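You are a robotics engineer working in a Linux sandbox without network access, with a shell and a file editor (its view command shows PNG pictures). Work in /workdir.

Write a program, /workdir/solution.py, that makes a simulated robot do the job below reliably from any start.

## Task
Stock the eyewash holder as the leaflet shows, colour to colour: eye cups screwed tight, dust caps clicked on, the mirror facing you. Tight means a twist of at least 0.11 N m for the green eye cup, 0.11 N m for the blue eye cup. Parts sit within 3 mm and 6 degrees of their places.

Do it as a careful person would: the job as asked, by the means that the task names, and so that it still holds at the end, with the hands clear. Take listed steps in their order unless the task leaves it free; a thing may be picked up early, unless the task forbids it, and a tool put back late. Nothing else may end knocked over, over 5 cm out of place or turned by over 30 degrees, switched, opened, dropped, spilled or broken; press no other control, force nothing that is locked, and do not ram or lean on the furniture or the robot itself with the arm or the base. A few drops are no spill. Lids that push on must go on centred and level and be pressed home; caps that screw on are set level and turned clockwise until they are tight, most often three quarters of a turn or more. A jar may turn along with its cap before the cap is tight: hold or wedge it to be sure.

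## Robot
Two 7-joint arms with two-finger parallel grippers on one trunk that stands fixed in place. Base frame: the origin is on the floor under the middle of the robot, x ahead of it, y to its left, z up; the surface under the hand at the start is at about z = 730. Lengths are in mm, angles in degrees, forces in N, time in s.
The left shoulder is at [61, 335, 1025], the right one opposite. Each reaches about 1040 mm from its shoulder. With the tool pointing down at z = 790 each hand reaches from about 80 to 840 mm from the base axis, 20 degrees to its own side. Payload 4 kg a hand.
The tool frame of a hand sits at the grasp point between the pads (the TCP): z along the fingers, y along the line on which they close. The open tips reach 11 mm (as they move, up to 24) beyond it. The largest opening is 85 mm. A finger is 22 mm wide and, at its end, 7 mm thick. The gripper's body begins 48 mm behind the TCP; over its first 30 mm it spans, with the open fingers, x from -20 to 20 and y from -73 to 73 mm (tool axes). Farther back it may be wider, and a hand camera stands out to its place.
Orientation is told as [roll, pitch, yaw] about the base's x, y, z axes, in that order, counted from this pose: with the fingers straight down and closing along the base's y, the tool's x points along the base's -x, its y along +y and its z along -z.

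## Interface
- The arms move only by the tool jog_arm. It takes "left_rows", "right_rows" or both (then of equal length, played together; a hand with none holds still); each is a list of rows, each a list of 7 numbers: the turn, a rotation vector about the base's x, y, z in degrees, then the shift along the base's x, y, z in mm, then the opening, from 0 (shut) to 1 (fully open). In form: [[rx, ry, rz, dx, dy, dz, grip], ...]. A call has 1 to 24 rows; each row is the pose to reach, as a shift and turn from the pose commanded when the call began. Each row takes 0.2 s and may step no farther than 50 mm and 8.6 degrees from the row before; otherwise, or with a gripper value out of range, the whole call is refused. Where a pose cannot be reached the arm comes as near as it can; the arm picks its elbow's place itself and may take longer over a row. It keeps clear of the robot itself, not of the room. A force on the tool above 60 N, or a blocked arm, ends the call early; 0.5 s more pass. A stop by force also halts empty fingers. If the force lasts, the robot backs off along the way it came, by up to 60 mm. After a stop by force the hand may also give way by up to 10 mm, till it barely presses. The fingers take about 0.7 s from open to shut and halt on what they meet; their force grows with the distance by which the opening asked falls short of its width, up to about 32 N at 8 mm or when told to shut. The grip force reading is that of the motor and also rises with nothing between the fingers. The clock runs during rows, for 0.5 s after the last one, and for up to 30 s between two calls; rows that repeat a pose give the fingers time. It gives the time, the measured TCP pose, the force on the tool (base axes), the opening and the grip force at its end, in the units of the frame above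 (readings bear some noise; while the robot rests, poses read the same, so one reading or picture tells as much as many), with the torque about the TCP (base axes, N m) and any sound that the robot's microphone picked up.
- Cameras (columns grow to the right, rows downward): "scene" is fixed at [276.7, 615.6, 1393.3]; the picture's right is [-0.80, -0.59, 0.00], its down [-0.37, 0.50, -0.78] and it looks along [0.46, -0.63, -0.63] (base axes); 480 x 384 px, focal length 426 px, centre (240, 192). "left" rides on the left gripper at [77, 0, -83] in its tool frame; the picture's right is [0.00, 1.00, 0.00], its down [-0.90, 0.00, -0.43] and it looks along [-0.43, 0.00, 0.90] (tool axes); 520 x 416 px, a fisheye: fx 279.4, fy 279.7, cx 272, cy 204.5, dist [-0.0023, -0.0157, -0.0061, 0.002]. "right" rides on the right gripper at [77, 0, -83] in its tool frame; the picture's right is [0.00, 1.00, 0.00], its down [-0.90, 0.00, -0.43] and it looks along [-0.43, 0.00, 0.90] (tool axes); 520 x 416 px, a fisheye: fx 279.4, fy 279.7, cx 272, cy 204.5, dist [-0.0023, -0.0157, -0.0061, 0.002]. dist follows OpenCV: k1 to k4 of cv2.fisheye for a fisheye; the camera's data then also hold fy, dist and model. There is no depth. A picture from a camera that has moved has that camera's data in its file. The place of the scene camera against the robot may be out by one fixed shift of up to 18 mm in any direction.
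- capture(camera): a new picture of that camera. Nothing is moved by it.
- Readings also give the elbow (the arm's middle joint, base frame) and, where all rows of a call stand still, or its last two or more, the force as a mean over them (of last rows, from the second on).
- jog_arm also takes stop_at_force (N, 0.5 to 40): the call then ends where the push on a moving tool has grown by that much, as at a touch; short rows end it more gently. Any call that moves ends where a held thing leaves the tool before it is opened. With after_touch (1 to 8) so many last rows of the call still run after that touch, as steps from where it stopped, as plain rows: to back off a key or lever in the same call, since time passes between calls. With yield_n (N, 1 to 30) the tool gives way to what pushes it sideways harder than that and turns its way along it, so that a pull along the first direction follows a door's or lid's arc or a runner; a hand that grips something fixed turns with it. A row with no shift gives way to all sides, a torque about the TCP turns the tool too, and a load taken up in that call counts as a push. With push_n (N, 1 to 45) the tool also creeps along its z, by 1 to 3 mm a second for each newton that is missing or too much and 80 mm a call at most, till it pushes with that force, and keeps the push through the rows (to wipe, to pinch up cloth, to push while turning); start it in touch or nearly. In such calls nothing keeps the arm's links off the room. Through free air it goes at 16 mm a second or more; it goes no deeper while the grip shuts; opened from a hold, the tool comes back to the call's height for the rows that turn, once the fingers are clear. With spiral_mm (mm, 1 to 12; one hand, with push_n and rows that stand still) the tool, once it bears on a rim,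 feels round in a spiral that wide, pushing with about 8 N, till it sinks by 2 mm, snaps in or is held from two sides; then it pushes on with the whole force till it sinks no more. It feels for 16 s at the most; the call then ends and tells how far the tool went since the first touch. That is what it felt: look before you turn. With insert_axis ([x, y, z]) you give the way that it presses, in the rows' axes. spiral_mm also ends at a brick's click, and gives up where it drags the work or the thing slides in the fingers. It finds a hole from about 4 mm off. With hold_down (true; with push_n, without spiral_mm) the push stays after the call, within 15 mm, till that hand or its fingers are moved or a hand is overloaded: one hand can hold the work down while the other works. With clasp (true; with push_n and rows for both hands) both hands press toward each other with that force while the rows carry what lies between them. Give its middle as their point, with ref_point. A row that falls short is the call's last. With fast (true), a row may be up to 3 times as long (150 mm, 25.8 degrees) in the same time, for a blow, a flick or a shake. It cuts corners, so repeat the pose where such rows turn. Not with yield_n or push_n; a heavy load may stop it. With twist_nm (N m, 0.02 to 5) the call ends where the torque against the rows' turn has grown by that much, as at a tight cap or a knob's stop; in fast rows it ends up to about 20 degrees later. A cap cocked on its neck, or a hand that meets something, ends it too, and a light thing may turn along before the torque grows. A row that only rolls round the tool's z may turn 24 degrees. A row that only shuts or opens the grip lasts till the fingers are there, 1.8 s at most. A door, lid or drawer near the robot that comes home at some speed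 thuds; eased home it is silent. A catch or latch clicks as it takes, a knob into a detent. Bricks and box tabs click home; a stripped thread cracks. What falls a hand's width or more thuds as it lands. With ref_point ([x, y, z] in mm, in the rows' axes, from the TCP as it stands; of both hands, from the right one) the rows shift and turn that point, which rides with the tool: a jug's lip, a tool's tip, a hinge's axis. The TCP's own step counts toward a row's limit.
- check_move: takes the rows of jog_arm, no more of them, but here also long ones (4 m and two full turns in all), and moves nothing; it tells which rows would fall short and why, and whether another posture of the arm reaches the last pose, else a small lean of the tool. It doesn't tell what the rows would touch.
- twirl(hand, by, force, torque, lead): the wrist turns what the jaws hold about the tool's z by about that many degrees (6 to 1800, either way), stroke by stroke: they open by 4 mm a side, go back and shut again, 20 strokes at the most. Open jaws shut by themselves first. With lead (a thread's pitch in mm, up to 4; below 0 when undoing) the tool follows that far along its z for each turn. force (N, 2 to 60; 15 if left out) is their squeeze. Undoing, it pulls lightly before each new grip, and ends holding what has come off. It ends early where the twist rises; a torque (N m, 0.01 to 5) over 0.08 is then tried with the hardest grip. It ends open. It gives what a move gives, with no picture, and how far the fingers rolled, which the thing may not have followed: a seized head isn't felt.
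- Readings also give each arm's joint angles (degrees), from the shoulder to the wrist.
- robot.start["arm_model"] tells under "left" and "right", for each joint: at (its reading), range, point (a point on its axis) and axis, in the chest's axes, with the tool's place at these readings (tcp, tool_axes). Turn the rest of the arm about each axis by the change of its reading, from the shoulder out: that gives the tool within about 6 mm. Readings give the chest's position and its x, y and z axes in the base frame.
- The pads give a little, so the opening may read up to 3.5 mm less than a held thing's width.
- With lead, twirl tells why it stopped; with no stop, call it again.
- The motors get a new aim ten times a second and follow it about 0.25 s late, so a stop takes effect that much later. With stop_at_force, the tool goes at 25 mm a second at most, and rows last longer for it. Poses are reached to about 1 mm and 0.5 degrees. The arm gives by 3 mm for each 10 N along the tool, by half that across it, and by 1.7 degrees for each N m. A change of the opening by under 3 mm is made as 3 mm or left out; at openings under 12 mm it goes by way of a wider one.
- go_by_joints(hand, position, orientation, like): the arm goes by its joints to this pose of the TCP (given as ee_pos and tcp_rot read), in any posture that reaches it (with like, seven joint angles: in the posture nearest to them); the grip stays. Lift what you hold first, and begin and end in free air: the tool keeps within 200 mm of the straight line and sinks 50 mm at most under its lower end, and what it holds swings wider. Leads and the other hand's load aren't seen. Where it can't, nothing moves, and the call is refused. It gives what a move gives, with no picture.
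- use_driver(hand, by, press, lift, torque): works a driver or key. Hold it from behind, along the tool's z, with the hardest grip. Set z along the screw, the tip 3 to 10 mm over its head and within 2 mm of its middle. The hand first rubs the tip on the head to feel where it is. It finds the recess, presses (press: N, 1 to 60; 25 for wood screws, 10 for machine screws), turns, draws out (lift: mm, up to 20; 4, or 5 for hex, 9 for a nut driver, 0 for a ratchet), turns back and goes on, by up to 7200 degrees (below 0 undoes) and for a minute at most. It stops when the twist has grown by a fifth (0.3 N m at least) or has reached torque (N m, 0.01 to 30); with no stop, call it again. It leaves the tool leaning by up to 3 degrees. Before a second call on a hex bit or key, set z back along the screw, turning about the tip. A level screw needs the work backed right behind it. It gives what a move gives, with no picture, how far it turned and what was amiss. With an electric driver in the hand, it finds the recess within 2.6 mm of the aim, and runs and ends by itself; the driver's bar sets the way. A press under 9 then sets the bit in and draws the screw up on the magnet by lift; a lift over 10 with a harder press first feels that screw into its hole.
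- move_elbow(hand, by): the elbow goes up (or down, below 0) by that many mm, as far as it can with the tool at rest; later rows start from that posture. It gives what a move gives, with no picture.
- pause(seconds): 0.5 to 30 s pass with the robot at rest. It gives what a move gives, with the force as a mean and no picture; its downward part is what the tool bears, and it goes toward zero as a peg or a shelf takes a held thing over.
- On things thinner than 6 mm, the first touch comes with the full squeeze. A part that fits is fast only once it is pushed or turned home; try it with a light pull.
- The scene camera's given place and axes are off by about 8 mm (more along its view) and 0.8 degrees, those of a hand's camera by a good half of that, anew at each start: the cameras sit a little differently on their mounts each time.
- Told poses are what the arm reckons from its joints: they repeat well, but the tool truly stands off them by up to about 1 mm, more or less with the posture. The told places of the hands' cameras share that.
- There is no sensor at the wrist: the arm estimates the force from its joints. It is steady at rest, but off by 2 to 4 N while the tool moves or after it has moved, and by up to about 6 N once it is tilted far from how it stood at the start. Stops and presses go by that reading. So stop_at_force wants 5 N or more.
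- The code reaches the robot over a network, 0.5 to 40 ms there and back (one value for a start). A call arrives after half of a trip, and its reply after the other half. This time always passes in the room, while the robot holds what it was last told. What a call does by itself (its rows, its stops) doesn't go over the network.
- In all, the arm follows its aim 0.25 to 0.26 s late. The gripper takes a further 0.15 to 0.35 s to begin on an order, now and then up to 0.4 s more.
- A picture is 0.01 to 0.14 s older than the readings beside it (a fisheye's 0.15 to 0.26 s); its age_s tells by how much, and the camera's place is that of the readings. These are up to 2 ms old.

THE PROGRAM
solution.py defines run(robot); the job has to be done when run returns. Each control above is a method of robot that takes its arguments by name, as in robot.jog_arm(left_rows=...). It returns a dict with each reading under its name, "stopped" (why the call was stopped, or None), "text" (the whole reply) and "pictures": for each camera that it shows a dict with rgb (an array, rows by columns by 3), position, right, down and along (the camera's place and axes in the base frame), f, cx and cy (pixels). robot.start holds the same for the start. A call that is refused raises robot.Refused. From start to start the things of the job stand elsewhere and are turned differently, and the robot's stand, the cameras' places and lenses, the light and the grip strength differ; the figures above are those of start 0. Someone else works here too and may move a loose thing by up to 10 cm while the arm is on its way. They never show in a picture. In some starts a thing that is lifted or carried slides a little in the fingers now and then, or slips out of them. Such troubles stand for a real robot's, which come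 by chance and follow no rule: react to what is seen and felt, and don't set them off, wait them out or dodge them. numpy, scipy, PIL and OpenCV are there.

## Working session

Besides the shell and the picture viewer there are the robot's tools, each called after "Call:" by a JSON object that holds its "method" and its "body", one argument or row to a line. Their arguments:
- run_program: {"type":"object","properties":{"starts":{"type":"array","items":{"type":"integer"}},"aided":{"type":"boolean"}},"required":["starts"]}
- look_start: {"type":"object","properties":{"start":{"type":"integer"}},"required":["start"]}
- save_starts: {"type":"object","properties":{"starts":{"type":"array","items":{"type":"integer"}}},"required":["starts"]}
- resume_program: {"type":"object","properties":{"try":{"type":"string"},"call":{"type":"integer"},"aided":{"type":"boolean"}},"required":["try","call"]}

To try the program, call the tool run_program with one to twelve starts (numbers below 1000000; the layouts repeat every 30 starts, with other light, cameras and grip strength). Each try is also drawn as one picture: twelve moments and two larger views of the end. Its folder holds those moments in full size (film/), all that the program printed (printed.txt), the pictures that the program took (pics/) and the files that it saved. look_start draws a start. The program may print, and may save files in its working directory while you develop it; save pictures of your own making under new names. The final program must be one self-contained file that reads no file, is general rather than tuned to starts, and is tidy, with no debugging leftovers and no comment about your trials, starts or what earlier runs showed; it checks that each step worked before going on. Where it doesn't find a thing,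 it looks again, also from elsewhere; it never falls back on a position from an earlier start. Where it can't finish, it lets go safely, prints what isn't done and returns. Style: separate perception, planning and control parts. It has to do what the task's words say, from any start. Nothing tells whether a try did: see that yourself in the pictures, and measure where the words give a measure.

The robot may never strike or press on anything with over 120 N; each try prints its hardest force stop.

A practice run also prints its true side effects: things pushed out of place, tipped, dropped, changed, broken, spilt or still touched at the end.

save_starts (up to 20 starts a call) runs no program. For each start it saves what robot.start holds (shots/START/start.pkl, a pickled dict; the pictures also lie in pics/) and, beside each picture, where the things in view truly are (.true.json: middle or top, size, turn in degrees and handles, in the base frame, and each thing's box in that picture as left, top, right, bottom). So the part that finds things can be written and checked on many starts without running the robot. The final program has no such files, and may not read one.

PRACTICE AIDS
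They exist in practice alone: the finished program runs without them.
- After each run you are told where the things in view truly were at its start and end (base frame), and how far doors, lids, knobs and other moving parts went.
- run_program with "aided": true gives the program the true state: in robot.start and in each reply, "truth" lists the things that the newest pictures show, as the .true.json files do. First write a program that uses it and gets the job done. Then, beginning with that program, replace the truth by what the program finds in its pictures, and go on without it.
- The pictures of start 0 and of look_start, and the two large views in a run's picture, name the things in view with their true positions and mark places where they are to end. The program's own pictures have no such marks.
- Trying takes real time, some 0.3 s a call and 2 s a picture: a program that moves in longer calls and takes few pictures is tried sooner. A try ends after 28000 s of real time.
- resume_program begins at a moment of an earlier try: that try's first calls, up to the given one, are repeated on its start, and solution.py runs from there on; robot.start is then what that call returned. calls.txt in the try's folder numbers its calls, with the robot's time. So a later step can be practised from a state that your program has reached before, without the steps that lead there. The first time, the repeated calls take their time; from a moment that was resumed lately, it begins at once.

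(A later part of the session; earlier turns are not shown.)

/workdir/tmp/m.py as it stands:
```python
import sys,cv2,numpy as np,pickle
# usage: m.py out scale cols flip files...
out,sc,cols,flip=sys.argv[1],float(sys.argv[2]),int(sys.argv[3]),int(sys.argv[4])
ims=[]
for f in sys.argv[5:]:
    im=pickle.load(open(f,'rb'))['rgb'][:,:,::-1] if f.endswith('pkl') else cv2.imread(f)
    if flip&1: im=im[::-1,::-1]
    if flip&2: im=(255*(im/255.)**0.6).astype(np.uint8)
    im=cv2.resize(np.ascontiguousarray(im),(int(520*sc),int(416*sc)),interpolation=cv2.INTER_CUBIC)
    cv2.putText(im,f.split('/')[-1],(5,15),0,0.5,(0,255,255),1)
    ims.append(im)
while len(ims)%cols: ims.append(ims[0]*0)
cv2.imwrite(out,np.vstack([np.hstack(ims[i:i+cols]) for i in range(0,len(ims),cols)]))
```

```bash
cd /workdir; python tmp/m.py tmp/a.png 0.74 5 1 $(for s in 1 2 3 4 5 6 7 8 9 10; do echo shots/$s/pics/000_left.png; done; for s in 11 12 13 14 15 16 17 18 20 21; do echo shots/$s/pics/000_right.png; done); python - <<'E'
import json,numpy as np
for s in range(30):
    T={}
    for c in ['scene','left','right']:
        for t in json.load(open(f'/workdir/shots/{s}/pics/000_{c}.true.json'))['things']:
            T[(t['name'],tuple(t['centre']))]=t
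    T=list(T.values())
    out=[]
    for col,sg in(('pink',1),('yellow',-1)):
        P=[t for t in T if t['name']==col+' pod']
        c=np.mean([t['centre'][:2] for t in P],0); a=np.radians(P[0]['yaw'])
        R=np.array([[np.cos(a),np.sin(a)],[-np.sin(a),np.cos(a)]])
        for t in T:
            d=R@(np.array(t['centre'][:2])-c)
            if np.linalg.norm(d)<230 and 'pod' not in t['name'] and 'holder' not in t['name'] and 'bottle' not in t['name']: out.append(f"{t['name'][-6:]}{d.round(0)}t{t['tilt']}")
    print(s,len(T),*out, {tuple(t['size']) for t in T}.__len__())
E
```

```text
0 16 d pack[-3. 83.]t0 mirror[ -9. 139.]t2 ye cup[95. 57.]t0 st cap[ 91. -17.]t0 d pack[ 4. 83.]t0 7
1 16 d pack[-3. 82.]t0 mirror[ -8. 139.]t2 ye cup[95. 57.]t0 st cap[ 91. -17.]t0 d pack[ 3. 83.]t0 7
2 16 d pack[-3. 83.]t0 mirror[ -8. 140.]t2 ye cup[95. 57.]t0 st cap[ 91. -17.]t0 d pack[ 3. 83.]t0 7
3 16 d pack[-3. 84.]t0 mirror[ -8. 140.]t2 ye cup[95. 57.]t0 st cap[ 91. -17.]t0 d pack[ 3. 83.]t0 7
4 16 d pack[-2. 83.]t0 mirror[ -7. 142.]t2 ye cup[95. 56.]t0 st cap[ 91. -17.]t0 d pack[ 4. 83.]t0 7
5 16 d pack[-4. 83.]t0 mirror[ -9. 139.]t2 ye cup[94. 57.]t0 st cap[ 91. -17.]t0 d pack[ 3. 83.]t0 7
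6 16 d pack[-2. 83.]t0 mirror[ -7. 139.]t2 ye cup[96. 56.]t0 st cap[ 91. -18.]t0 d pack[ 3. 83.]t0 7
7 16 d pack[-3. 83.]t0 mirror[ -7. 140.]t2 ye cup[96. 56.]t0 st cap[ 91. -18.]t0 d pack[ 3. 84.]t0 7
8 16 d pack[-2. 83.]t0 mirror[ -7. 140.]t2 ye cup[96. 57.]t0 st cap[ 91. -17.]t0 d pack[ 2. 83.]t0 7
9 16 d pack[-3. 83.]t0 mirror[ -9. 140.]t2 ye cup[95. 58.]t0 st cap[ 92. -17.]t0 d pack[ 3. 82.]t0 7
10 16 d pack[-2. 83.]t0 mirror[ -7. 140.]t2 ye cup[96. 57.]t0 st cap[ 91. -17.]t0 d pack[ 3. 83.]t0 7
11 16 d pack[-3. 83.]t0 mirror[ -9. 143.]t2 ye cup[95. 58.]t0 st cap[ 91. -16.]t0 d pack[ 3. 83.]t0 7
12 16 d pack[-3. 83.]t0 mirror[ -8. 139.]t2 ye cup[95. 57.]t0 st cap[ 91. -18.]t0 d pack[ 3. 83.]t0 7
13 16 d pack[-3. 83.]t0 mirror[ -8. 140.]t2 ye cup[95. 58.]t0 st cap[ 92. -16.]t0 d pack[ 3. 83.]t0 7
14 16 d pack[-3. 82.]t0 mirror[ -8. 139.]t2 ye cup[95. 57.]t0 st cap[ 91. -17.]t0 d pack[ 3. 83.]t0 7
15 16 d pack[-4. 83.]t0 mirror[ -9. 140.]t2 ye cup[94. 58.]t0 st cap[ 91. -16.]t0 d pack[ 3. 83.]t0 7
16 16 d pack[-3. 82.]t0 mirror[ -9. 142.]t2 ye cup[95. 57.]t0 st cap[ 91. -17.]t0 d pack[ 4. 83.]t0 7
17 16 d pack[-3. 83.]t0 mirror[ -7. 140.]t2 ye cup[95. 56.]t0 st cap[ 91. -18.]t0 d pack[ 4. 83.]t0 7
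18 16 d pack[-3. 83.]t0 mirror[ -8. 139.]t2 ye cup[95. 57.]t0 st cap[ 92. -17.]t0 d pack[ 2. 83.]t0 7
19 16 d pack[-3. 83.]t0 mirror[ -8. 139.]t2 ye cup[95. 57.]t0 st cap[ 91. -17.]t0 d pack[ 2. 83.]t0 7
20 16 d pack[-4. 83.]t0 mirror[ -9. 139.]t2 ye cup[94. 57.]t0 st cap[ 91. -17.]t0 d pack[ 2. 83.]t0 7
21 16 d pack[-3. 83.]t0 mirror[ -8. 139.]t2 ye cup[95. 57.]t0 st cap[ 91. -17.]t0 d pack[ 3. 83.]t0 7
22 16 d pack[-4. 83.]t0 mirror[ -9. 139.]t2 ye cup[95. 58.]t0 st cap[ 92. -16.]t0 d pack[ 3. 83.]t0 7
23 16 d pack[-3. 82.]t0 mirror[ -8. 139.]t2 ye cup[95. 57.]t0 st cap[ 91. -18.]t0 d pack[ 3. 83.]t0 7
24 16 d pack[-3. 83.]t0 mirror[ -8. 139.]t2 ye cup[95. 56.]t0 st cap[ 91. -18.]t0 d pack[ 4. 83.]t0 7
25 16 d pack[-2. 83.]t0 mirror[ -7. 139.]t2 ye cup[96. 56.]t0 st cap[ 91. -18.]t0 d pack[ 3. 83.]t0 7
26 16 d pack[-3. 83.]t0 mirror[ -8. 140.]t2 ye cup[95. 56.]t0 st cap[ 91. -18.]t0 d pack[ 3. 83.]t0 7
27 16 d pack[-3. 83.]t0 mirror[ -8. 139.]t2 ye cup[95. 58.]t0 st cap[ 91. -16.]t0 d pack[ 2. 83.]t0 7
28 16 d pack[-3. 83.]t0 mirror[ -8. 139.]t2 ye cup[95. 57.]t0 st cap[ 91. -17.]t0 d pack[ 2. 83.]t0 7
29 16 d pack[-2. 84.]t0 mirror[ -7. 140.]t2 ye cup[95. 56.]t0 st cap[ 91. -18.]t0 d pack[ 3. 82.]t0 7
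```

View /workdir/tmp/a.png

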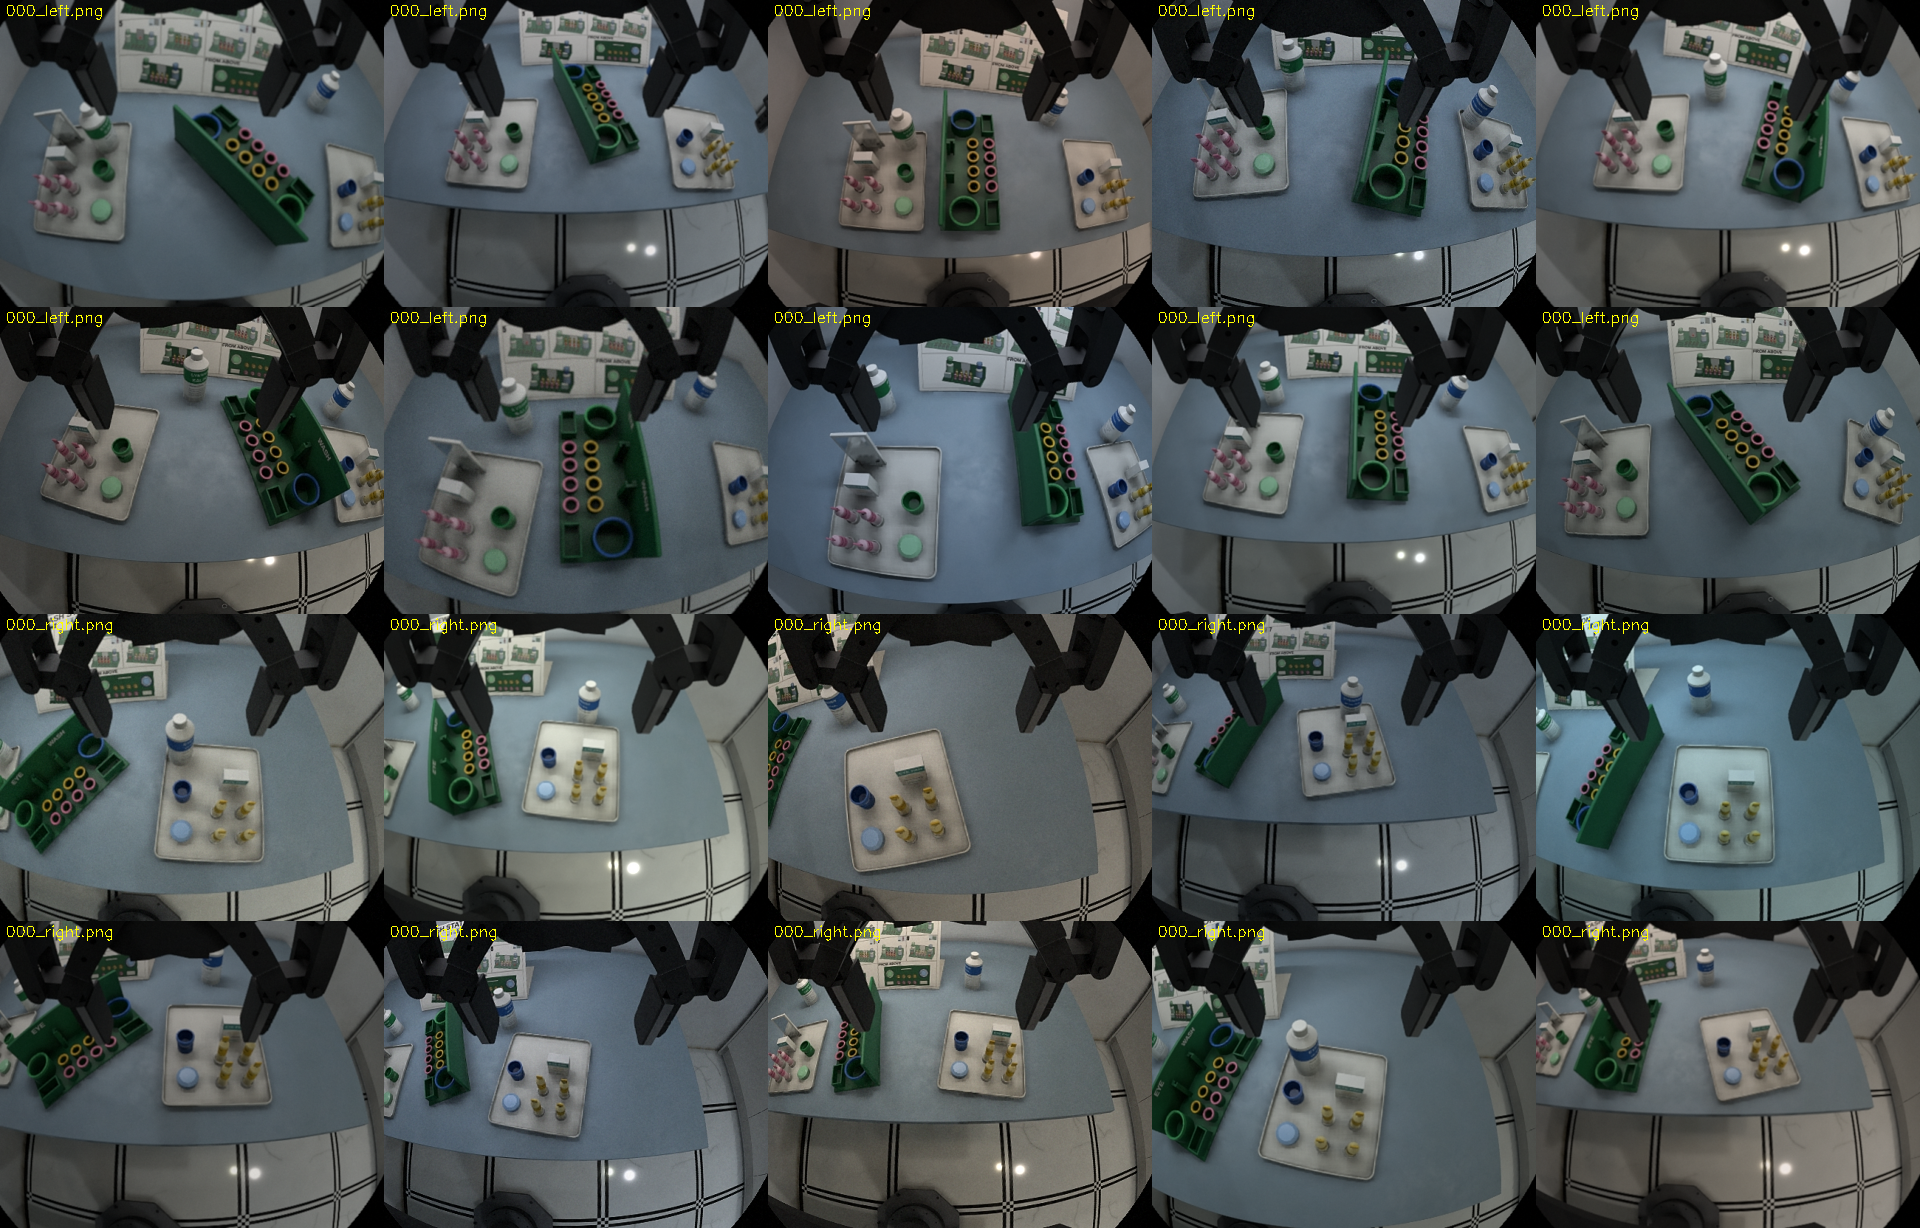

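```bash
cd /workdir; cat > tmp/lib1.py <<'E'
import numpy as np, cv2, pickle, math
from scipy.spatial.transform import Rotation as Rot
DOWN=np.diag([-1.,1,-1])
def Rz(a): return Rot.from_euler('z',a,degrees=True).as_matrix()
def Ry(a): return Rot.from_euler('y',a,degrees=True).as_matrix()
def Rx(a): return Rot.from_euler('x',a,degrees=True).as_matrix()
def rpy2R(r): return Rot.from_euler('xyz',r,degrees=True).as_matrix()@DOWN
def R2rpy(R): return Rot.from_matrix(R@DOWN).as_euler('xyz',degrees=True)
def wrap(a): return (a+180)%360-180
def ik(h,p,R,sw):
    s=1 if h=='left' else -1
    S=np.array([60,330*s,1025.]);W=p-309.5*R[:,2];d=W-S;L=np.linalg.norm(d);a,b=420.8,314.4
    if L>a+b-1: return None
    u=d/L;up=np.array([0,0,1.])-u[2]*u;up/=np.linalg.norm(up);out=np.cross(up,u)*s
    al=(a*a-b*b+L*L)/(2*L);E=S+u*al+math.sqrt(a*a-al*al)*(math.cos(math.radians(sw))*up+math.sin(math.radians(sw))*out)
    z=(E-S)/a;f=(W-E)/b;y=np.cross(z,f);y/=np.linalg.norm(y)
    R3=np.c_[np.cross(y,z),y,z];q123=Rot.from_matrix(R3).as_euler('ZYZ',degrees=True);q4=math.degrees(math.acos(z@f))
    q567=Rot.from_matrix((R3@Ry(q4)).T@R@np.diag([-1,-1,1.])).as_euler('ZYZ',degrees=True)
    return np.r_[q123,q4,q567]*np.array([-s,1,s,1,s,1,s])
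class Arm:
    def __init__(s,robot):
        s.r=robot; s.last=robot.start; s.n=0
        s.g={h:min(1,robot.start[h+'_grip_width']/85.) for h in('left','right')}
    def pose(s,h):
        return np.array(s.last[h+'_ee_pos'],float), rpy2R(s.last[h+'_tcp_rot'])
    def say(s,h,tag=''):
        r=s.last;print(tag,r['time'],r[h+'_ee_pos'],r[h+'_tcp_rot'],'F',r[h+'_force'],'T',r[h+'_wrist_torque'],'w',r[h+'_grip_width'],r[h+'_grip_force'],'q',r[h+'_joint angles'],r['stopped'],{k:v for k,v in r.items() if 'sound' in k or 'heard' in k})
    def move(s,h,p,R=None,g=None,step=45,astep=8,turn=None,**kw):
        if g is not None: s.g[h]=g
        p0,Ra=s.pose(h)
        Rb=Ra if R is None else R
        rv=Rot.from_matrix(Rb@Ra.T).as_rotvec(degrees=True)
        if turn is not None: rv=np.array([0,0,turn],float)
        d=np.array(p,float)-p0
        n=max(1,math.ceil(np.linalg.norm(d)/step),math.ceil(np.linalg.norm(rv)/astep))
        for k in range(0,n,24):
            rows=[[*map(float,rv*(i+1)/n),*map(float,d*(i+1)/n),s.g[h]] for i in range(min(24,n-k))]
            s.last=s.r.jog_arm(**{h+'_rows':rows},**kw)
            if s.last['stopped']: print('stopped',s.last['stopped']);break
        return s.last
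    def rows(s,h,rows,**kw):
        s.last=s.r.jog_arm(**{h+'_rows':[[*map(float,r),s.g[h]] for r in rows]},**kw);return s.last
    def grip(s,h,w):
        s.g[h]=min(1,w/85.);return s.rows(h,[[0]*6])
    def go(s,h,p,R,sw=20):
        q=ik(h,np.array(p,float),R,sw)
        s.last=s.r.go_by_joints(hand=h,position=[float(x) for x in p],orientation=[float(x) for x in R2rpy(R)],like=[float(x) for x in q])
        print('go like',q.round(0));s.say(h)
    def shot(s,c,name=None):
        r=s.r.capture(camera=c)
        p=dict(r['pictures'][c]);p['readings']={k:v for k,v in r.items() if k!='pictures'};p['last']={k:v for k,v in s.last.items() if k!='pictures'}
        pickle.dump(p,open((name or '%s%d'%(c[0],s.n))+'.pkl','wb'));s.n+=1
        return p
    def truth(s,name):
        return [t for t in s.r.start['truth'] if name in t['name']]
E
cat tmp/lib1.py > solution.py; cat >> solution.py <<'E'
def run(robot):
    a=Arm(robot)
    H=a.truth('holder')[0];c=np.array(H['centre']);yaw=H['yaw']
    a.go('right',[450,-400,1000],Rz(-20)@DOWN)
    print(a.last['text'])
    h='left'
    Y=Rz(yaw)[:,1]
    g=c+Y*58;g[2]=835
    ty=yaw if yaw>-30 else yaw+180
    a.go(h,g+[0,0,80],Rz(ty)@DOWN)
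    a.shot(h)
    for i in range(3):
        a.rows(h,[[0]*6]);a.say(h,'still')
    for d in (0.3,0.3,0.3,0.5,1,-0.3,-0.3,-0.3,-1):
        a.rows(h,[[0,0,0,d,0,0]]);a.say(h,'d%s'%d)
    a.grip(h,40)
    a.move(h,g);a.say(h)
    a.shot(h)
    a.grip(h,0);a.say(h)
    a.move(h,g+[0,0,10]);a.say(h)
    a.last=robot.pause(seconds=1);a.say(h)
    a.shot(h)
    turn=wrap(-90-yaw)
    p=a.pose(h)[0]
    r=robot.check_move(left_rows=[[0,0,turn,0,0,0,0]]);print(r['text'])
    n=int(abs(turn)/8)+1
    rows=[[0,0,turn*(i+1)/n,*((Rz(turn*(i+1)/n)-np.eye(3))@(Y*58))] for i in range(n)]
    a.rows(h,rows);a.say(h)
    a.shot(h)
    a.move(h,a.pose(h)[0]-[0,0,14],stop_at_force=6);a.say(h);print(a.last['text'])
    a.grip(h,40)
    a.move(h,a.pose(h)[0]+[0,0,100]);a.say(h)
    a.shot(h)
E
```

```text
(no output)
```

Call:
{"method": "run_program", "body": {
  "starts": [0],
  "aided": true
}}

```text
start 0: the program ran to its end; ended at 49 s after 29 calls; force stops 0; side effects: none; picture: runs/006_start0/film.png
truly, at the start (base frame, mm): eyewash holder middle [633.0, -18.0, 786.0], turned 106.0 degrees; green eyewash bottle middle [834.0, 162.0, 795.0], turned 68.0 degrees; pink pod middle [569.0, 313.0, 775.0], turned -89.0 degrees; pink pod middle [568.0, 363.0, 775.0], turned -89.0 degrees; pink pod middle [619.0, 314.0, 775.0], turned -89.0 degrees; pink pod middle [618.0, 364.0, 775.0], turned -89.0 degrees; eye pad pack middle [676.0, 343.0, 765.0], turned -89.0 degrees; blue eyewash bottle middle [838.0, -145.0, 795.0], turned -111.0 degrees; yellow pod middle [582.0, -332.0, 775.0], turned -102.0 degrees; yellow pod middle [571.0, -381.0, 775.0], turned -102.0 degrees; yellow pod middle [630.0, -343.0, 775.0], turned -102.0 degrees; yellow pod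 middle [620.0, -392.0, 775.0], turned -102.0 degrees; eye pad pack middle [681.0, -383.0, 765.0], turned -102.0 degrees; mirror middle [732.0, 350.0, 793.0], turned -89.0 degrees; green eye cup middle [652.0, 245.0, 755.0], turned -89.0 degrees; green dust cap middle [578.0, 247.0, 743.0], turned -89.0 degrees
truly, at the end (base frame, mm): eyewash holder middle [633.0, -19.0, 786.0], turned -90.0 degrees; green eyewash bottle middle [834.0, 162.0, 795.0], turned 68.0 degrees; pink pod middle [569.0, 313.0, 775.0], turned -89.0 degrees; pink pod middle [568.0, 363.0, 775.0], turned -89.0 degrees; pink pod middle [619.0, 314.0, 775.0], turned -89.0 degrees; pink pod middle [618.0, 364.0, 775.0], turned -89.0 degrees; eye pad pack middle [676.0, 343.0, 765.0], turned -89.0 degrees; blue eyewash bottle middle [838.0, -145.0, 795.0], turned -111.0 degrees; yellow pod middle [582.0, -332.0, 775.0], turned -102.0 degrees; yellow pod middle [571.0, -381.0, 775.0], turned -102.0 degrees; yellow pod middle [630.0, -343.0, 775.0], turned -102.0 degrees; yellow pod middle [620.0, -392.0, 775.0], turned -102.0 degrees; eye pad pack middle [681.0, -383.0, 765.0], turned -102.0 degrees; mirror middle [732.0, 350.0, 793.0], turned -89.0 degrees; green eye cup middle [652.0, 245.0, 755.0], turned -89.0 degrees; green dust cap middle [578.0, 247.0, 743.0], turned -89.0 degrees
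 {}
d-1 30.8 [577.2, -34.1, 915.0] [0.2, 0.0, 106.0] F [-0.4, -0.3, 0.3] T [0.01, -0.22, 0.03] w 85.1 0.1 q [26.5, 52.7, -22.7, 50.9, 18.0, 79.2, 29.8] None {}
 33.4 [577.5, -34.6, 835.4] [0.1, 0.1, 106.1] F [-1.8, 1.0, 0.7] T [-0.08, -0.5, 0.04] w 40.0 0.1 q [26.3, 56.8, -21.5, 57.6, 19.1, 68.7, 28.3] None {}
 34.7 [576.1, -34.6, 835.1] [0.2, 0.0, 105.9] F [-4.1, -0.1, 0.7] T [-0.04, -0.26, 0.03] w 7.9 31.4 q [26.3, 56.7, -21.6, 57.8, 19.1, 68.7, 28.4] None {}
 35.4 [578.2, -32.8, 839.8] [0.9, -0.1, 106.1] F [-0.6, -0.1, -9.2] T [0.03, 0.0, 0.05] w 7.9 31.5 q [25.9, 56.9, -21.7, 56.5, 18.6, 70.2, 29.0] None {}
 36.9 [577.8, -33.8, 842.2] [0.7, 0.0, 106.1] F [-2.3, -1.4, -9.0] T [0.21, -0.2, -0.02] w 7.9 31.1 q [26.0, 56.7, -21.8, 56.6, 18.7, 70.1, 28.9] None {}
every row is in reach
 43.5 [691.0, -18.2, 836.4] [-0.1, 1.5, -90.7] F [3.1, -3.8, -10.7] T [0.22, -0.25, 0.02] w 7.9 31.5 q [30.3, 78.4, 26.8, 4.3, -25.2, 98.5, -117.4] None {}
stopped stopped in row 1 (left hand): the force on the tool changed by as much as was asked; the commanded pose now lies on the row's line, as far along as the tool got
 44.8 [692.1, -18.1, 836.5] [0.1, 0.5, -90.5] F [-0.4, -0.7, -6.2] T [0.15, -0.28, 0.07] w 7.9 31.9 q [30.9, 75.9, 23.6, 10.7, -22.4, 94.4, -116.1] stopped in row 1 (left hand): the force on the tool changed by as much as was asked; the commanded pose now lies on the row's line, as far along as the tool got {}
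time: 44.8
left_ee_pos: [692.1, -18.1, 836.5]
left_tcp_rot: [0.1, 0.5, -90.5]
left_force: [-0.4, -0.7, -6.2]
left_wrist_torque: [0.15, -0.28, 0.07]
left_grip_width: 7.9
left_grip_force: 31.9
left_joint angles: [30.9, 75.9, 23.6, 10.7, -22.4, 94.4, -116.1]
left_elbow: [413.9, 125.0, 1124.9]
right_ee_pos: [450.5, -400.1, 1000.0]
right_tcp_rot: [0.0, 0.0, -20.3]
right_force: [0.5, -0.7, 1.3]
right_wrist_torque: [0.18, -0.3, -0.21]
right_grip_width: 85.1
right_grip_force: 0.1
right_joint angles: [-47.1, 22.1, -50.9, 96.9, 18.1, 69.8, 151.7]
right_elbow: [159.0, -447.9, 1417.0]
left joints allow a turn about the tool's z of: [290.0, -60.0]
chest position: [0.0, -0.2, 1024.8]
chest axes: [[1.0, 0.0, -0.0002], [0.0, 1.0, 0.0], [0.0002, 0.0, 1.0]]
stopped in row 1 (left hand): the force on the tool changed by as much as was asked; the commanded pose now lies on the row's line, as far along as the tool got
 48.8 [689.8, -16.1, 881.1] [0.4, -0.3, -90.0] F [-0.2, 0.3, -0.9] T [0.07, -0.28, -0.15] w 39.6 0.0 q [29.1, 75.9, 29.4, 1.4, -29.3, 102.3, -118.4] None {}
```

```bash
cd /workdir; head -40 runs/006_start0/printed.txt | cut -c1-260; D=runs/006_start0; python tmp/m.py tmp/a.png 1.2 3 3 $D/l{0,1,2,3,4}.pkl $D/film/07*
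```

```text
go like [-48.  21. -52.  98.  17.  70. 152.]
 16.0 [450.4, -400.1, 1000.1] [0.0, 0.0, -20.3] F [1.0, -1.1, 1.0] T [0.17, -0.04, -0.1] w 85.1 0.1 q [-47.1, 22.1, -50.9, 96.9, 18.1, 69.8, 151.7] None {}
time: 16.0
left_ee_pos: [580.8, 79.3, 996.8]
left_tcp_rot: [0.0, 0.0, 0.1]
left_force: [0.4, -0.4, -0.1]
left_wrist_torque: [0.16, 0.0, -0.11]
left_grip_width: 85.1
left_grip_force: 0.0
left_joint angles: [11.8, 42.9, -31.8, 57.8, 21.2, 84.3, 141.6]
left_elbow: [339.0, 277.9, 1335.0]
right_ee_pos: [450.4, -400.1, 1000.1]
right_tcp_rot: [0.0, 0.0, -20.3]
right_force: [1.0, -1.1, 1.0]
right_wrist_torque: [0.17, -0.04, -0.1]
right_grip_width: 85.1
right_grip_force: 0.1
right_joint angles: [-47.1, 22.1, -50.9, 96.9, 18.1, 69.8, 151.7]
right_elbow: [159.0, -447.9, 1417.0]
chest position: [-0.1, -0.2, 1024.8]
chest axes: [[1.0, 0.0, 0.0], [0.0, 1.0, 0.0], [0.0, 0.0, 1.0]]
go like [ 26.  52. -24.  52.  19.  79.  29.]
 22.4 [577.4, -33.7, 915.3] [0.2, 0.0, 106.1] F [-1.4, -0.9, 0.5] T [0.12, -0.34, -0.01] w 85.1 0.1 q [26.4, 52.7, -22.7, 50.9, 18.0, 79.2, 29.8] None {}
still 23.1 [577.2, -33.9, 915.2] [0.2, 0.0, 106.1] F [-1.5, -0.9, 0.5] T [0.12, -0.36, -0.01] w 85.1 0.1 q [26.5, 52.7, -22.7, 50.9, 18.1, 79.2, 29.8] None {}
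still 23.8 [577.2, -33.9, 915.2] [0.2, 0.0, 106.1] F [-1.5, -0.9, 0.5] T [0.12, -0.37, -0.01] w 85.1 0.0 q [26.5, 52.7, -22.7, 50.9, 18.1, 79.2, 29.8] None {}
still 24.5 [577.2, -33.9, 915.2] [0.2, 0.0, 106.1] F [-1.4, -0.9, 0.5] T [0.13, -0.36, -0.02] w 85.1 0.0 q [26.5, 52.7, -22.7, 50.9, 18.1, 79.2, 29.8] None {}
d0.3 25.2 [577.2, -33.9, 915.2] [0.2, 0.0, 106.1] F [-1.5, -0.9, 0.5] T [0.12, -0.35, -0.01] w 85.1 0.0 q [26.5, 52.7, -22.7, 50.9, 18.1, 79.2, 29.8] None {}
d0.3 25.9 [577.2, -33.9, 915.2] [0.2, 0.0, 106.1] F [-1.4, -0.9, 0.5] T [0.12, -0.36, -0.01] w 85.1 0.1 q [26.5, 52.7, -22.7, 50.9, 18.1, 79.2, 29.8] None {}
d0.3 26.6 [578.6, -34.0, 915.3] [0.2, 0.0, 106.1] F [0.2, -1.0, -0.1] T [0.18, -0.06, -0.02] w 85.1 0.1 q [26.5, 52.9, -22.7, 50.5, 18.1, 79.5, 29.9] None {}
d0.5 27.3 [578.6, -34.0, 915.3] [0.2, 0.0, 106.1] F [0.2, -1.1, 0.0] T [0.19, -0.06, -0.03] w 85.1 0.0 q [26.5, 52.9, -22.7, 50.5, 18.1, 79.5, 29.9] None {}
d1 28.0 [579.6, -33.2, 915.3] [0.2, 0.0, 106.1] F [-1.8, 0.0, 0.6] T [0.02, -0.31, 0.01] w 85.1 0.0 q [26.4, 52.9, -22.7, 50.4, 18.1, 79.5, 30.0] None {}
d-0.3 28.7 [579.5, -33.3, 915.2] [0.2, 0.0, 106.1] F [-1.7, 0.0, 0.6] T [0.02, -0.32, -0.01] w 85.1 0.0 q [26.4, 53.0, -22.7, 50.4, 18.1, 79.5, 30.0] None {}
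d-0.3 29.4 [578.6, -34.2, 915.4] [0.2, 0.0, 106.0] F [-0.1, -1.4, 1.5] T [0.2, -0.12, 0.01] w 85.1 0.1 q [26.5, 52.9, -22.7, 50.5, 18.1, 79.4, 29.9] None {}
d-0.3 30.1 [578.6, -34.1, 915.6] [0.2, 0.0, 106.1] F [-0.1, -1.3, 1.5] T [0.21, -0.12, -0.01] w 85.1 0.0 q [26.5, 52.9, -22.7, 50.5, 18.1, 79.5, 29.9] None {}
d-1 30.8 [577.2, -34.1, 915.0] [0.2, 0.0, 106.0] F [-0.4, -0.3, 0.3] T [0.01, -0.22, 0.03] w 85.1 0.1 q [26.5, 52.7, -22.7, 50.9, 18.0, 79.2, 29.8] None {}
 33.4 [577.5, -34.6, 835.4] [0.1, 0.1, 106.1] F [-1.8, 1.0, 0.7] T [-0.08, -0.5, 0.04] w 40.0 0.1 q [26.3, 56.8, -21.5, 57.6, 19.1, 68.7, 28.3] None {}
 34.7 [576.1, -34.6, 835.1] [0.2, 0.0, 105.9] F [-4.1, -0.1, 0.7] T [-0.04, -0.26, 0.03] w 7.9 31.4 q [26.3, 56.7, -21.6, 57.8, 19.1, 68.7, 28.4] None {}
 35.4 [578.2, -32.8, 839.8] [0.9, -0.1, 106.1] F [-0.6, -0.1, -9.2] T [0.03, 0.0, 0.05] w 7.9 31.5 q [25.9, 56.9, -21.7, 56.5, 18.6, 70.2, 29.0] None {}
 36.9 [577.8, -33.8, 842.2] [0.7, 0.0, 106.1] F [-2.3, -1.4, -9.0] T [0.21, -0.2, -0.02] w 7.9 31.1 q [26.0, 56.7, -21.8, 56.6, 18.7, 70.1, 28.9] None {}
every row is in reach
```

View /workdir/tmp/a.png

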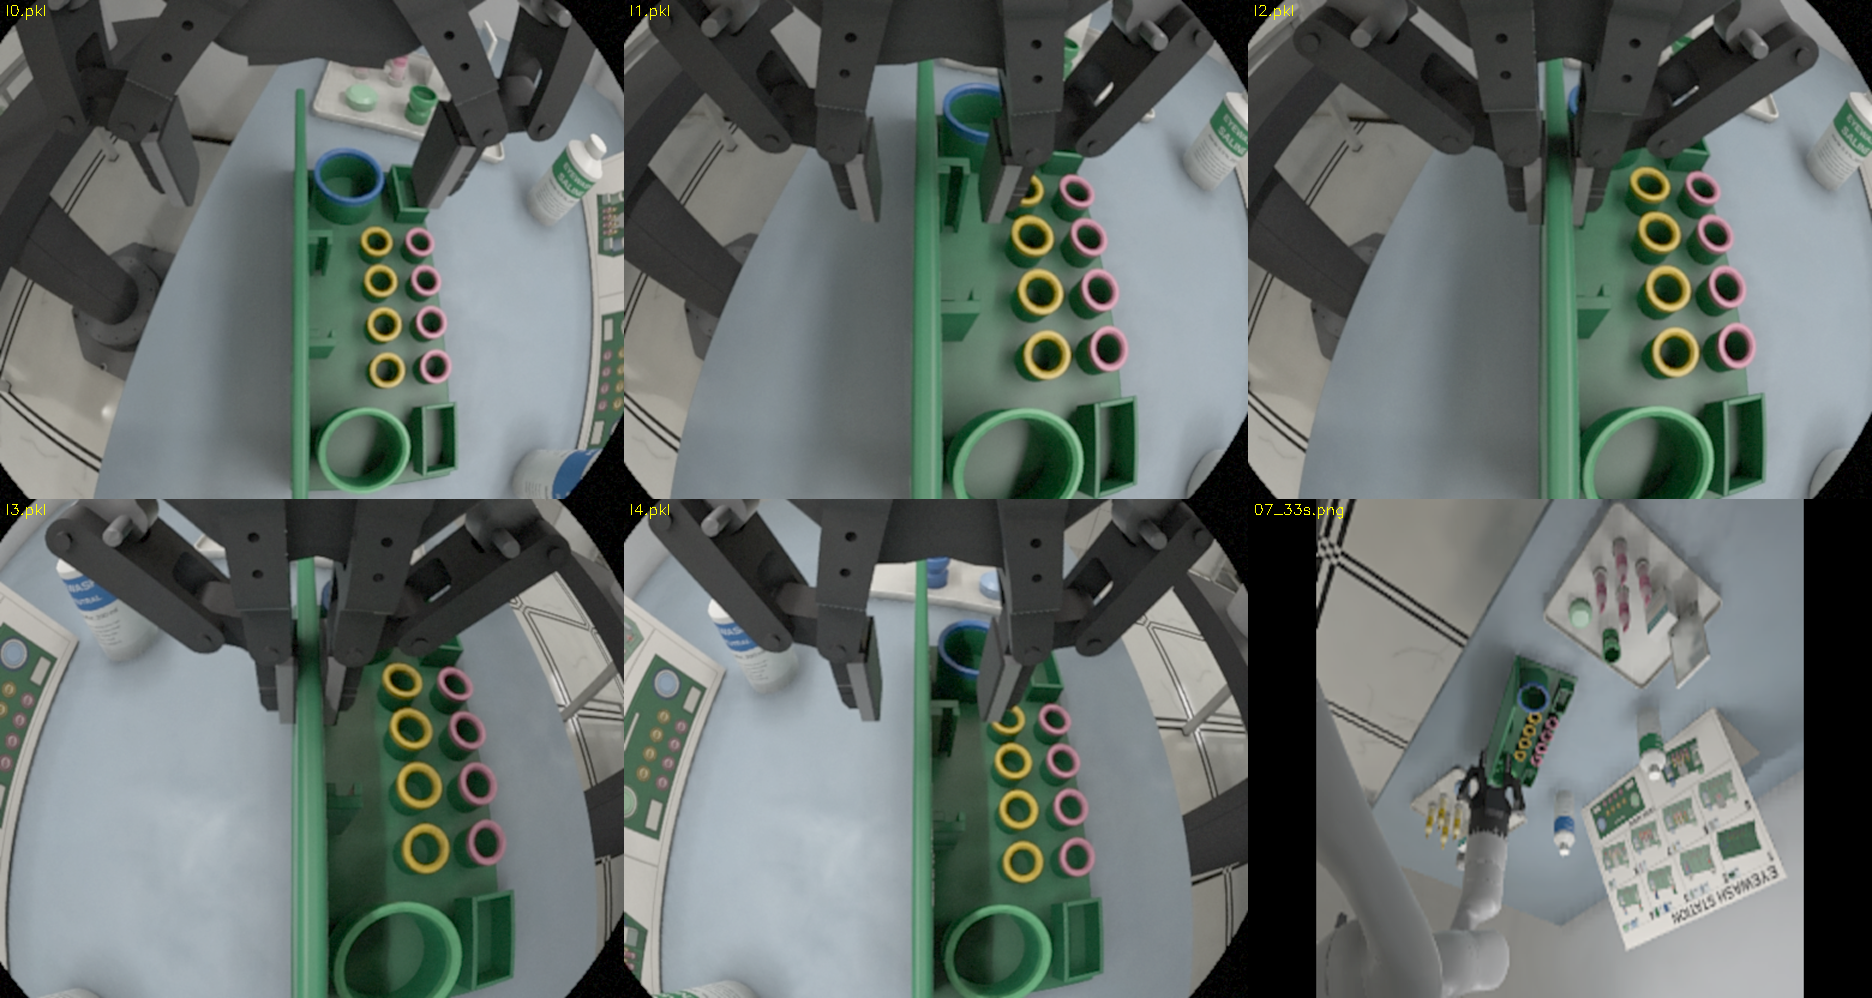

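Call:
{"method": "save_starts", "body": {
  "starts": [49,79,109,139,169,199,229,259]
}}

```text
shots/49: start.pkl, pics/000_scene.true.json, pics/000_right.true.json, pics/000_left.true.json
shots/79: start.pkl, pics/000_scene.true.json, pics/000_right.true.json, pics/000_left.true.json
shots/109: start.pkl, pics/000_scene.true.json, pics/000_right.true.json, pics/000_left.true.json
shots/139: start.pkl, pics/000_scene.true.json, pics/000_right.true.json, pics/000_left.true.json
shots/169: start.pkl, pics/000_scene.true.json, pics/000_right.true.json, pics/000_left.true.json
shots/199: start.pkl, pics/000_scene.true.json, pics/000_right.true.json, pics/000_left.true.json
shots/229: start.pkl, pics/000_scene.true.json, pics/000_right.true.json, pics/000_left.true.json
shots/259: start.pkl, pics/000_scene.true.json, pics/000_right.true.json, pics/000_left.true.json
```

```bash
cd /workdir; python - <<'E'
import pickle,cv2,numpy as np
for s in [19,49,79,109,139,169,199,229,259]:
    d=pickle.load(open(f'shots/{s}/start.pkl','rb'))
    o=[]
    for c in('left','right'):
        g=cv2.cvtColor(d['pictures'][c]['rgb'],cv2.COLOR_RGB2GRAY).astype(float)
        gx=np.hypot(cv2.Sobel(g,6,1,0),cv2.Sobel(g,6,0,1));g2=cv2.GaussianBlur(g,(0,0),2);gy=np.hypot(cv2.Sobel(g2,6,1,0),cv2.Sobel(g2,6,0,1))
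        o+=[c,round(np.percentile(gx,99)/np.percentile(gy,99),2),round(np.median(np.abs(g-cv2.medianBlur(g.astype(np.uint8),3))).item(),1),round(g.mean())]
    print(s,o,d['left_ee_pos'])
E
```

```text
19 ['left', np.float64(1.99), 0.0, 61, 'right', np.float64(3.08), 0.0, 65] [514.8, 173.9, 1034.2]
49 ['left', np.float64(2.5), 1.0, 83, 'right', np.float64(2.75), 0.0, 83] [527.7, 127.7, 1019.4]
79 ['left', np.float64(2.28), 1.0, 82, 'right', np.float64(2.52), 1.0, 94] [453.9, 74.5, 1090.5]
109 ['left', np.float64(2.04), 0.0, 78, 'right', np.float64(2.94), 1.0, 72] [517.6, 166.2, 1041.9]
139 ['left', np.float64(2.67), 0.0, 77, 'right', np.float64(2.46), 0.0, 67] [529.6, 121.3, 1007.6]
169 ['left', np.float64(2.44), 1.0, 78, 'right', np.float64(2.72), 1.0, 74] [436.6, 146.6, 1071.2]
199 ['left', np.float64(2.64), 0.0, 68, 'right', np.float64(2.42), 0.0, 74] [436.6, 144.5, 1058.4]
229 ['left', np.float64(2.25), 0.0, 72, 'right', np.float64(2.56), 0.0, 48] [529.9, 120.5, 1017.4]
259 ['left', np.float64(3.06), 0.0, 71, 'right', np.float64(2.91), 1.0, 74] [527.8, 131.1, 1026.0]
```

```bash
cd /workdir; cat tmp/lib1.py > solution.py; cat >> solution.py <<'E'
import time
def run(robot):
    a=Arm(robot)
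    def look(h,p,yaw,pitch=0,roll=0):
        R=Rz(yaw)@Ry(pitch)@Rx(roll)@DOWN
        q=ik(h,np.array(p,float),R,20)
        if q is None: print('no ik',p);return
        try:
            a.go(h,p,R)
        except robot.Refused as e:
            print('refused',p,yaw,pitch,e);return
        time.sleep(0.6);print('shot',a.n,h,p,yaw,pitch);a.shot(h)
    a.go('right',[400,-450,1000],Rz(-20)@DOWN)
    h='left'
    for p,y,pt in [([620,0,950],0,0),([620,0,880],0,0),([620,100,880],0,0),([620,-80,880],0,0),([520,0,880],0,-25),([500,0,860],0,-40),([590,0,900],90,0),([590,100,900],90,0),([600,-60,880],90,0),([590,0,900],180,0),([560,0,900],180,0),([630,0,880],270,0),([635,100,880],270,0),([590,60,950],270,0),([590,60,950],90,0),
        ([690,340,940],0,0),([760,340,900],0,0),([700,340,900],0,-25),([720,340,900],90,0),([660,300,900],180,0),([620,300,900],0,0),([620,240,880],0,-10),([500,260,800],0,-50),([780,170,900],0,-35),([760,170,860],0,-50),([450,400,1000],0,0)]:
        look(h,p,y,pt)
    h='right'
    for p,y,pt in [([620,0,900],0,0),([590,0,900],-90,0),([590,0,900],-180,0),([590,0,900],-270,0),([520,0,880],0,-25),([620,-300,900],0,0),([620,-300,900],-90,0),([640,-240,830],0,0),([520,-260,800],0,-50)]:
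        look(h,p,y,pt)
E
```

```text
(no output)
```

Call:
{"method": "run_program", "body": {
  "starts": [259]
}}

```text
start 259: the program ran to its end; ended at 167 s after 70 calls; force stops 0; side effects: none; picture: runs/008_start259/film.png
truly, at the start (base frame, mm): eyewash holder middle [590.0, -9.0, 786.0], turned -91.0 degrees; green eyewash bottle middle [845.0, 168.0, 795.0], turned 154.0 degrees; pink pod middle [570.0, 300.0, 775.0], turned -87.0 degrees; pink pod middle [567.0, 350.0, 775.0], turned -87.0 degrees; pink pod middle [620.0, 303.0, 775.0], turned -87.0 degrees; pink pod middle [617.0, 352.0, 775.0], turned -87.0 degrees; eye pad pack middle [676.0, 334.0, 765.0], turned -87.0 degrees; blue eyewash bottle middle [753.0, -325.0, 799.0], turned -1.0 degrees; yellow pod middle [585.0, -311.0, 775.0], turned -92.0 degrees; yellow pod middle [583.0, -361.0, 775.0], turned -92.0 degrees; yellow pod middle [635.0, -313.0, 775.0], turned -92.0 degrees; yellow pod middle [633.0, -363.0, 775.0], turned -92.0 degrees; eye pad pack middle [692.0, -342.0, 765.0], turned -92.0 degrees; mirror middle [732.0, 342.0, 793.0], turned -87.0 degrees; green eye cup middle [655.0, 234.0, 755.0], turned -87.0 degrees; green dust cap middle [581.0, 234.0, 743.0], turned -87.0 degrees
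truly, at the end (base frame, mm): eyewash holder middle [590.0, -9.0, 786.0], turned -91.0 degrees; green eyewash bottle middle [845.0, 168.0, 795.0], turned 154.0 degrees; pink pod middle [570.0, 300.0, 775.0], turned -87.0 degrees; pink pod middle [567.0, 350.0, 775.0], turned -87.0 degrees; pink pod middle [620.0, 303.0, 775.0], turned -87.0 degrees; pink pod middle [617.0, 352.0, 775.0], turned -87.0 degrees; eye pad pack middle [676.0, 334.0, 765.0], turned -87.0 degrees; blue eyewash bottle middle [753.0, -325.0, 799.0], turned -2.0 degrees; yellow pod middle [586.0, -307.0, 775.0], turned -93.0 degrees; yellow pod middle [583.0, -357.0, 775.0], turned -93.0 degrees; yellow pod middle [636.0, -310.0, 775.0], turned -93.0 degrees; yellow pod middle [633.0, -360.0, 775.0], turned -93.0 degrees; eye pad pack middle [692.0, -341.0, 765.0], turned -93.0 degrees; mirror middle [732.0, 342.0, 793.0], turned -87.0 degrees; green eye cup middle [655.0, 234.0, 755.0], turned -87.0 degrees; green dust cap middle [581.0, 234.0, 743.0], turned -87.0 degrees
.9, 2.6, 0.0] T [-0.2, 0.32, -0.18] w 85.3 0.0 q [3.3, 50.1, -25.4, 97.0, 121.3, 32.8, 57.1] None {}
shot 23 left [760, 170, 860] 0 -50
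go like [-48.  21. -52.  98.  17.  70. 172.]
 107.1 [449.7, 400.1, 1000.1] [0.1, -0.2, 0.2] F [0.2, 1.2, -0.1] T [-0.22, -0.07, 0.0] w 85.3 0.1 q [-50.4, 23.7, -56.5, 97.1, 21.0, 70.4, 168.8] None {}
shot 24 left [450, 400, 1000] 0 0
go like [ 22.  56. -23.  47.  19.  80. 140.]
 112.4 [619.9, -0.2, 899.7] [0.1, 0.1, -0.2] F [-1.0, -1.1, -0.9] T [0.17, -0.41, -0.09] w 85.3 0.0 q [22.3, 56.3, -23.8, 46.4, 19.8, 80.2, 140.3] None {}
shot 25 right [620, 0, 900] 0 0
go like [ 22.  52. -25.  56.  20.  76.  47.]
 118.3 [589.9, -0.0, 900.0] [0.0, -0.2, -90.1] F [-2.0, -0.7, -0.5] T [0.24, -0.47, 0.09] w 85.3 0.0 q [22.6, 52.2, -23.2, 55.1, 18.8, 75.9, 47.7] None {}
shot 26 right [590, 0, 900] -90 0
go like [ 22.  52. -25.  56.  20.  76. -43.]
 124.2 [590.4, -0.4, 900.1] [-0.2, -0.1, -179.9] F [-0.2, -1.9, 0.9] T [0.26, -0.22, 0.05] w 85.3 0.0 q [21.9, 52.3, -24.4, 55.2, 19.5, 75.8, -42.3] None {}
shot 27 right [590, 0, 900] -180 0
go like [  22.   52.  -25.   56.   20.   76. -133.]
 130.0 [590.3, 0.2, 899.8] [-0.1, -0.2, 90.1] F [-1.4, 0.1, 1.5] T [-0.05, -0.19, -0.09] w 85.3 0.0 q [22.8, 51.9, -22.1, 55.5, 17.8, 75.3, -131.4] None {}
shot 28 right [590, 0, 900] -270 0
go like [ 24.  38. -33.  99.  58.  46.  91.]
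 142.5 [519.7, -0.1, 880.4] [0.2, -25.0, 0.0] F [-1.2, 1.0, 1.1] T [-0.02, -0.38, 0.09] w 85.3 0.0 q [24.1, 38.5, -32.4, 98.0, 58.3, 45.6, 90.7] None {}
shot 29 right [520, 0, 880] 0 -25
go like [-12.  43. -28.  74.  21.  67. 162.]
 147.4 [620.1, -300.2, 899.6] [-0.1, 0.0, -0.2] F [-1.6, -0.8, -0.6] T [0.06, -0.45, 0.22] w 85.3 0.0 q [-12.3, 44.7, -29.7, 73.2, 22.2, 67.7, 161.2] None {}
shot 30 right [620, -300, 900] 0 0
go like [-12.  43. -28.  74.  21.  67.  72.]
 153.2 [620.0, -300.4, 899.8] [-0.1, 0.0, -90.0] F [-2.1, -0.8, 0.6] T [0.29, -0.35, 0.04] w 85.3 0.0 q [-10.9, 44.1, -26.8, 73.2, 19.9, 67.3, 73.0] None {}
shot 31 right [620, -300, 900] -90 0
go like [ -4.  51. -26.  72.  22.  62. 156.]
 158.7 [640.1, -239.9, 830.1] [0.0, 0.1, -0.2] F [0.8, 0.2, 0.0] T [0.08, -0.06, 0.15] w 85.3 0.0 q [-4.1, 52.2, -26.2, 71.0, 23.2, 62.1, 155.7] None {}
shot 32 right [640, -240, 830] 0 0
go like [ -1.  52. -26. 147. 155.  72.  15.]
 166.1 [520.2, -260.2, 800.1] [-0.2, -50.2, 0.2] F [0.6, 1.7, -1.7] T [-0.14, -0.44, -0.05] w 85.3 0.1 q [-24.8, 77.3, -65.3, 145.1, 145.0, 95.1, 52.2] None {}
shot 33 right [520, -260, 800] 0 -50
```

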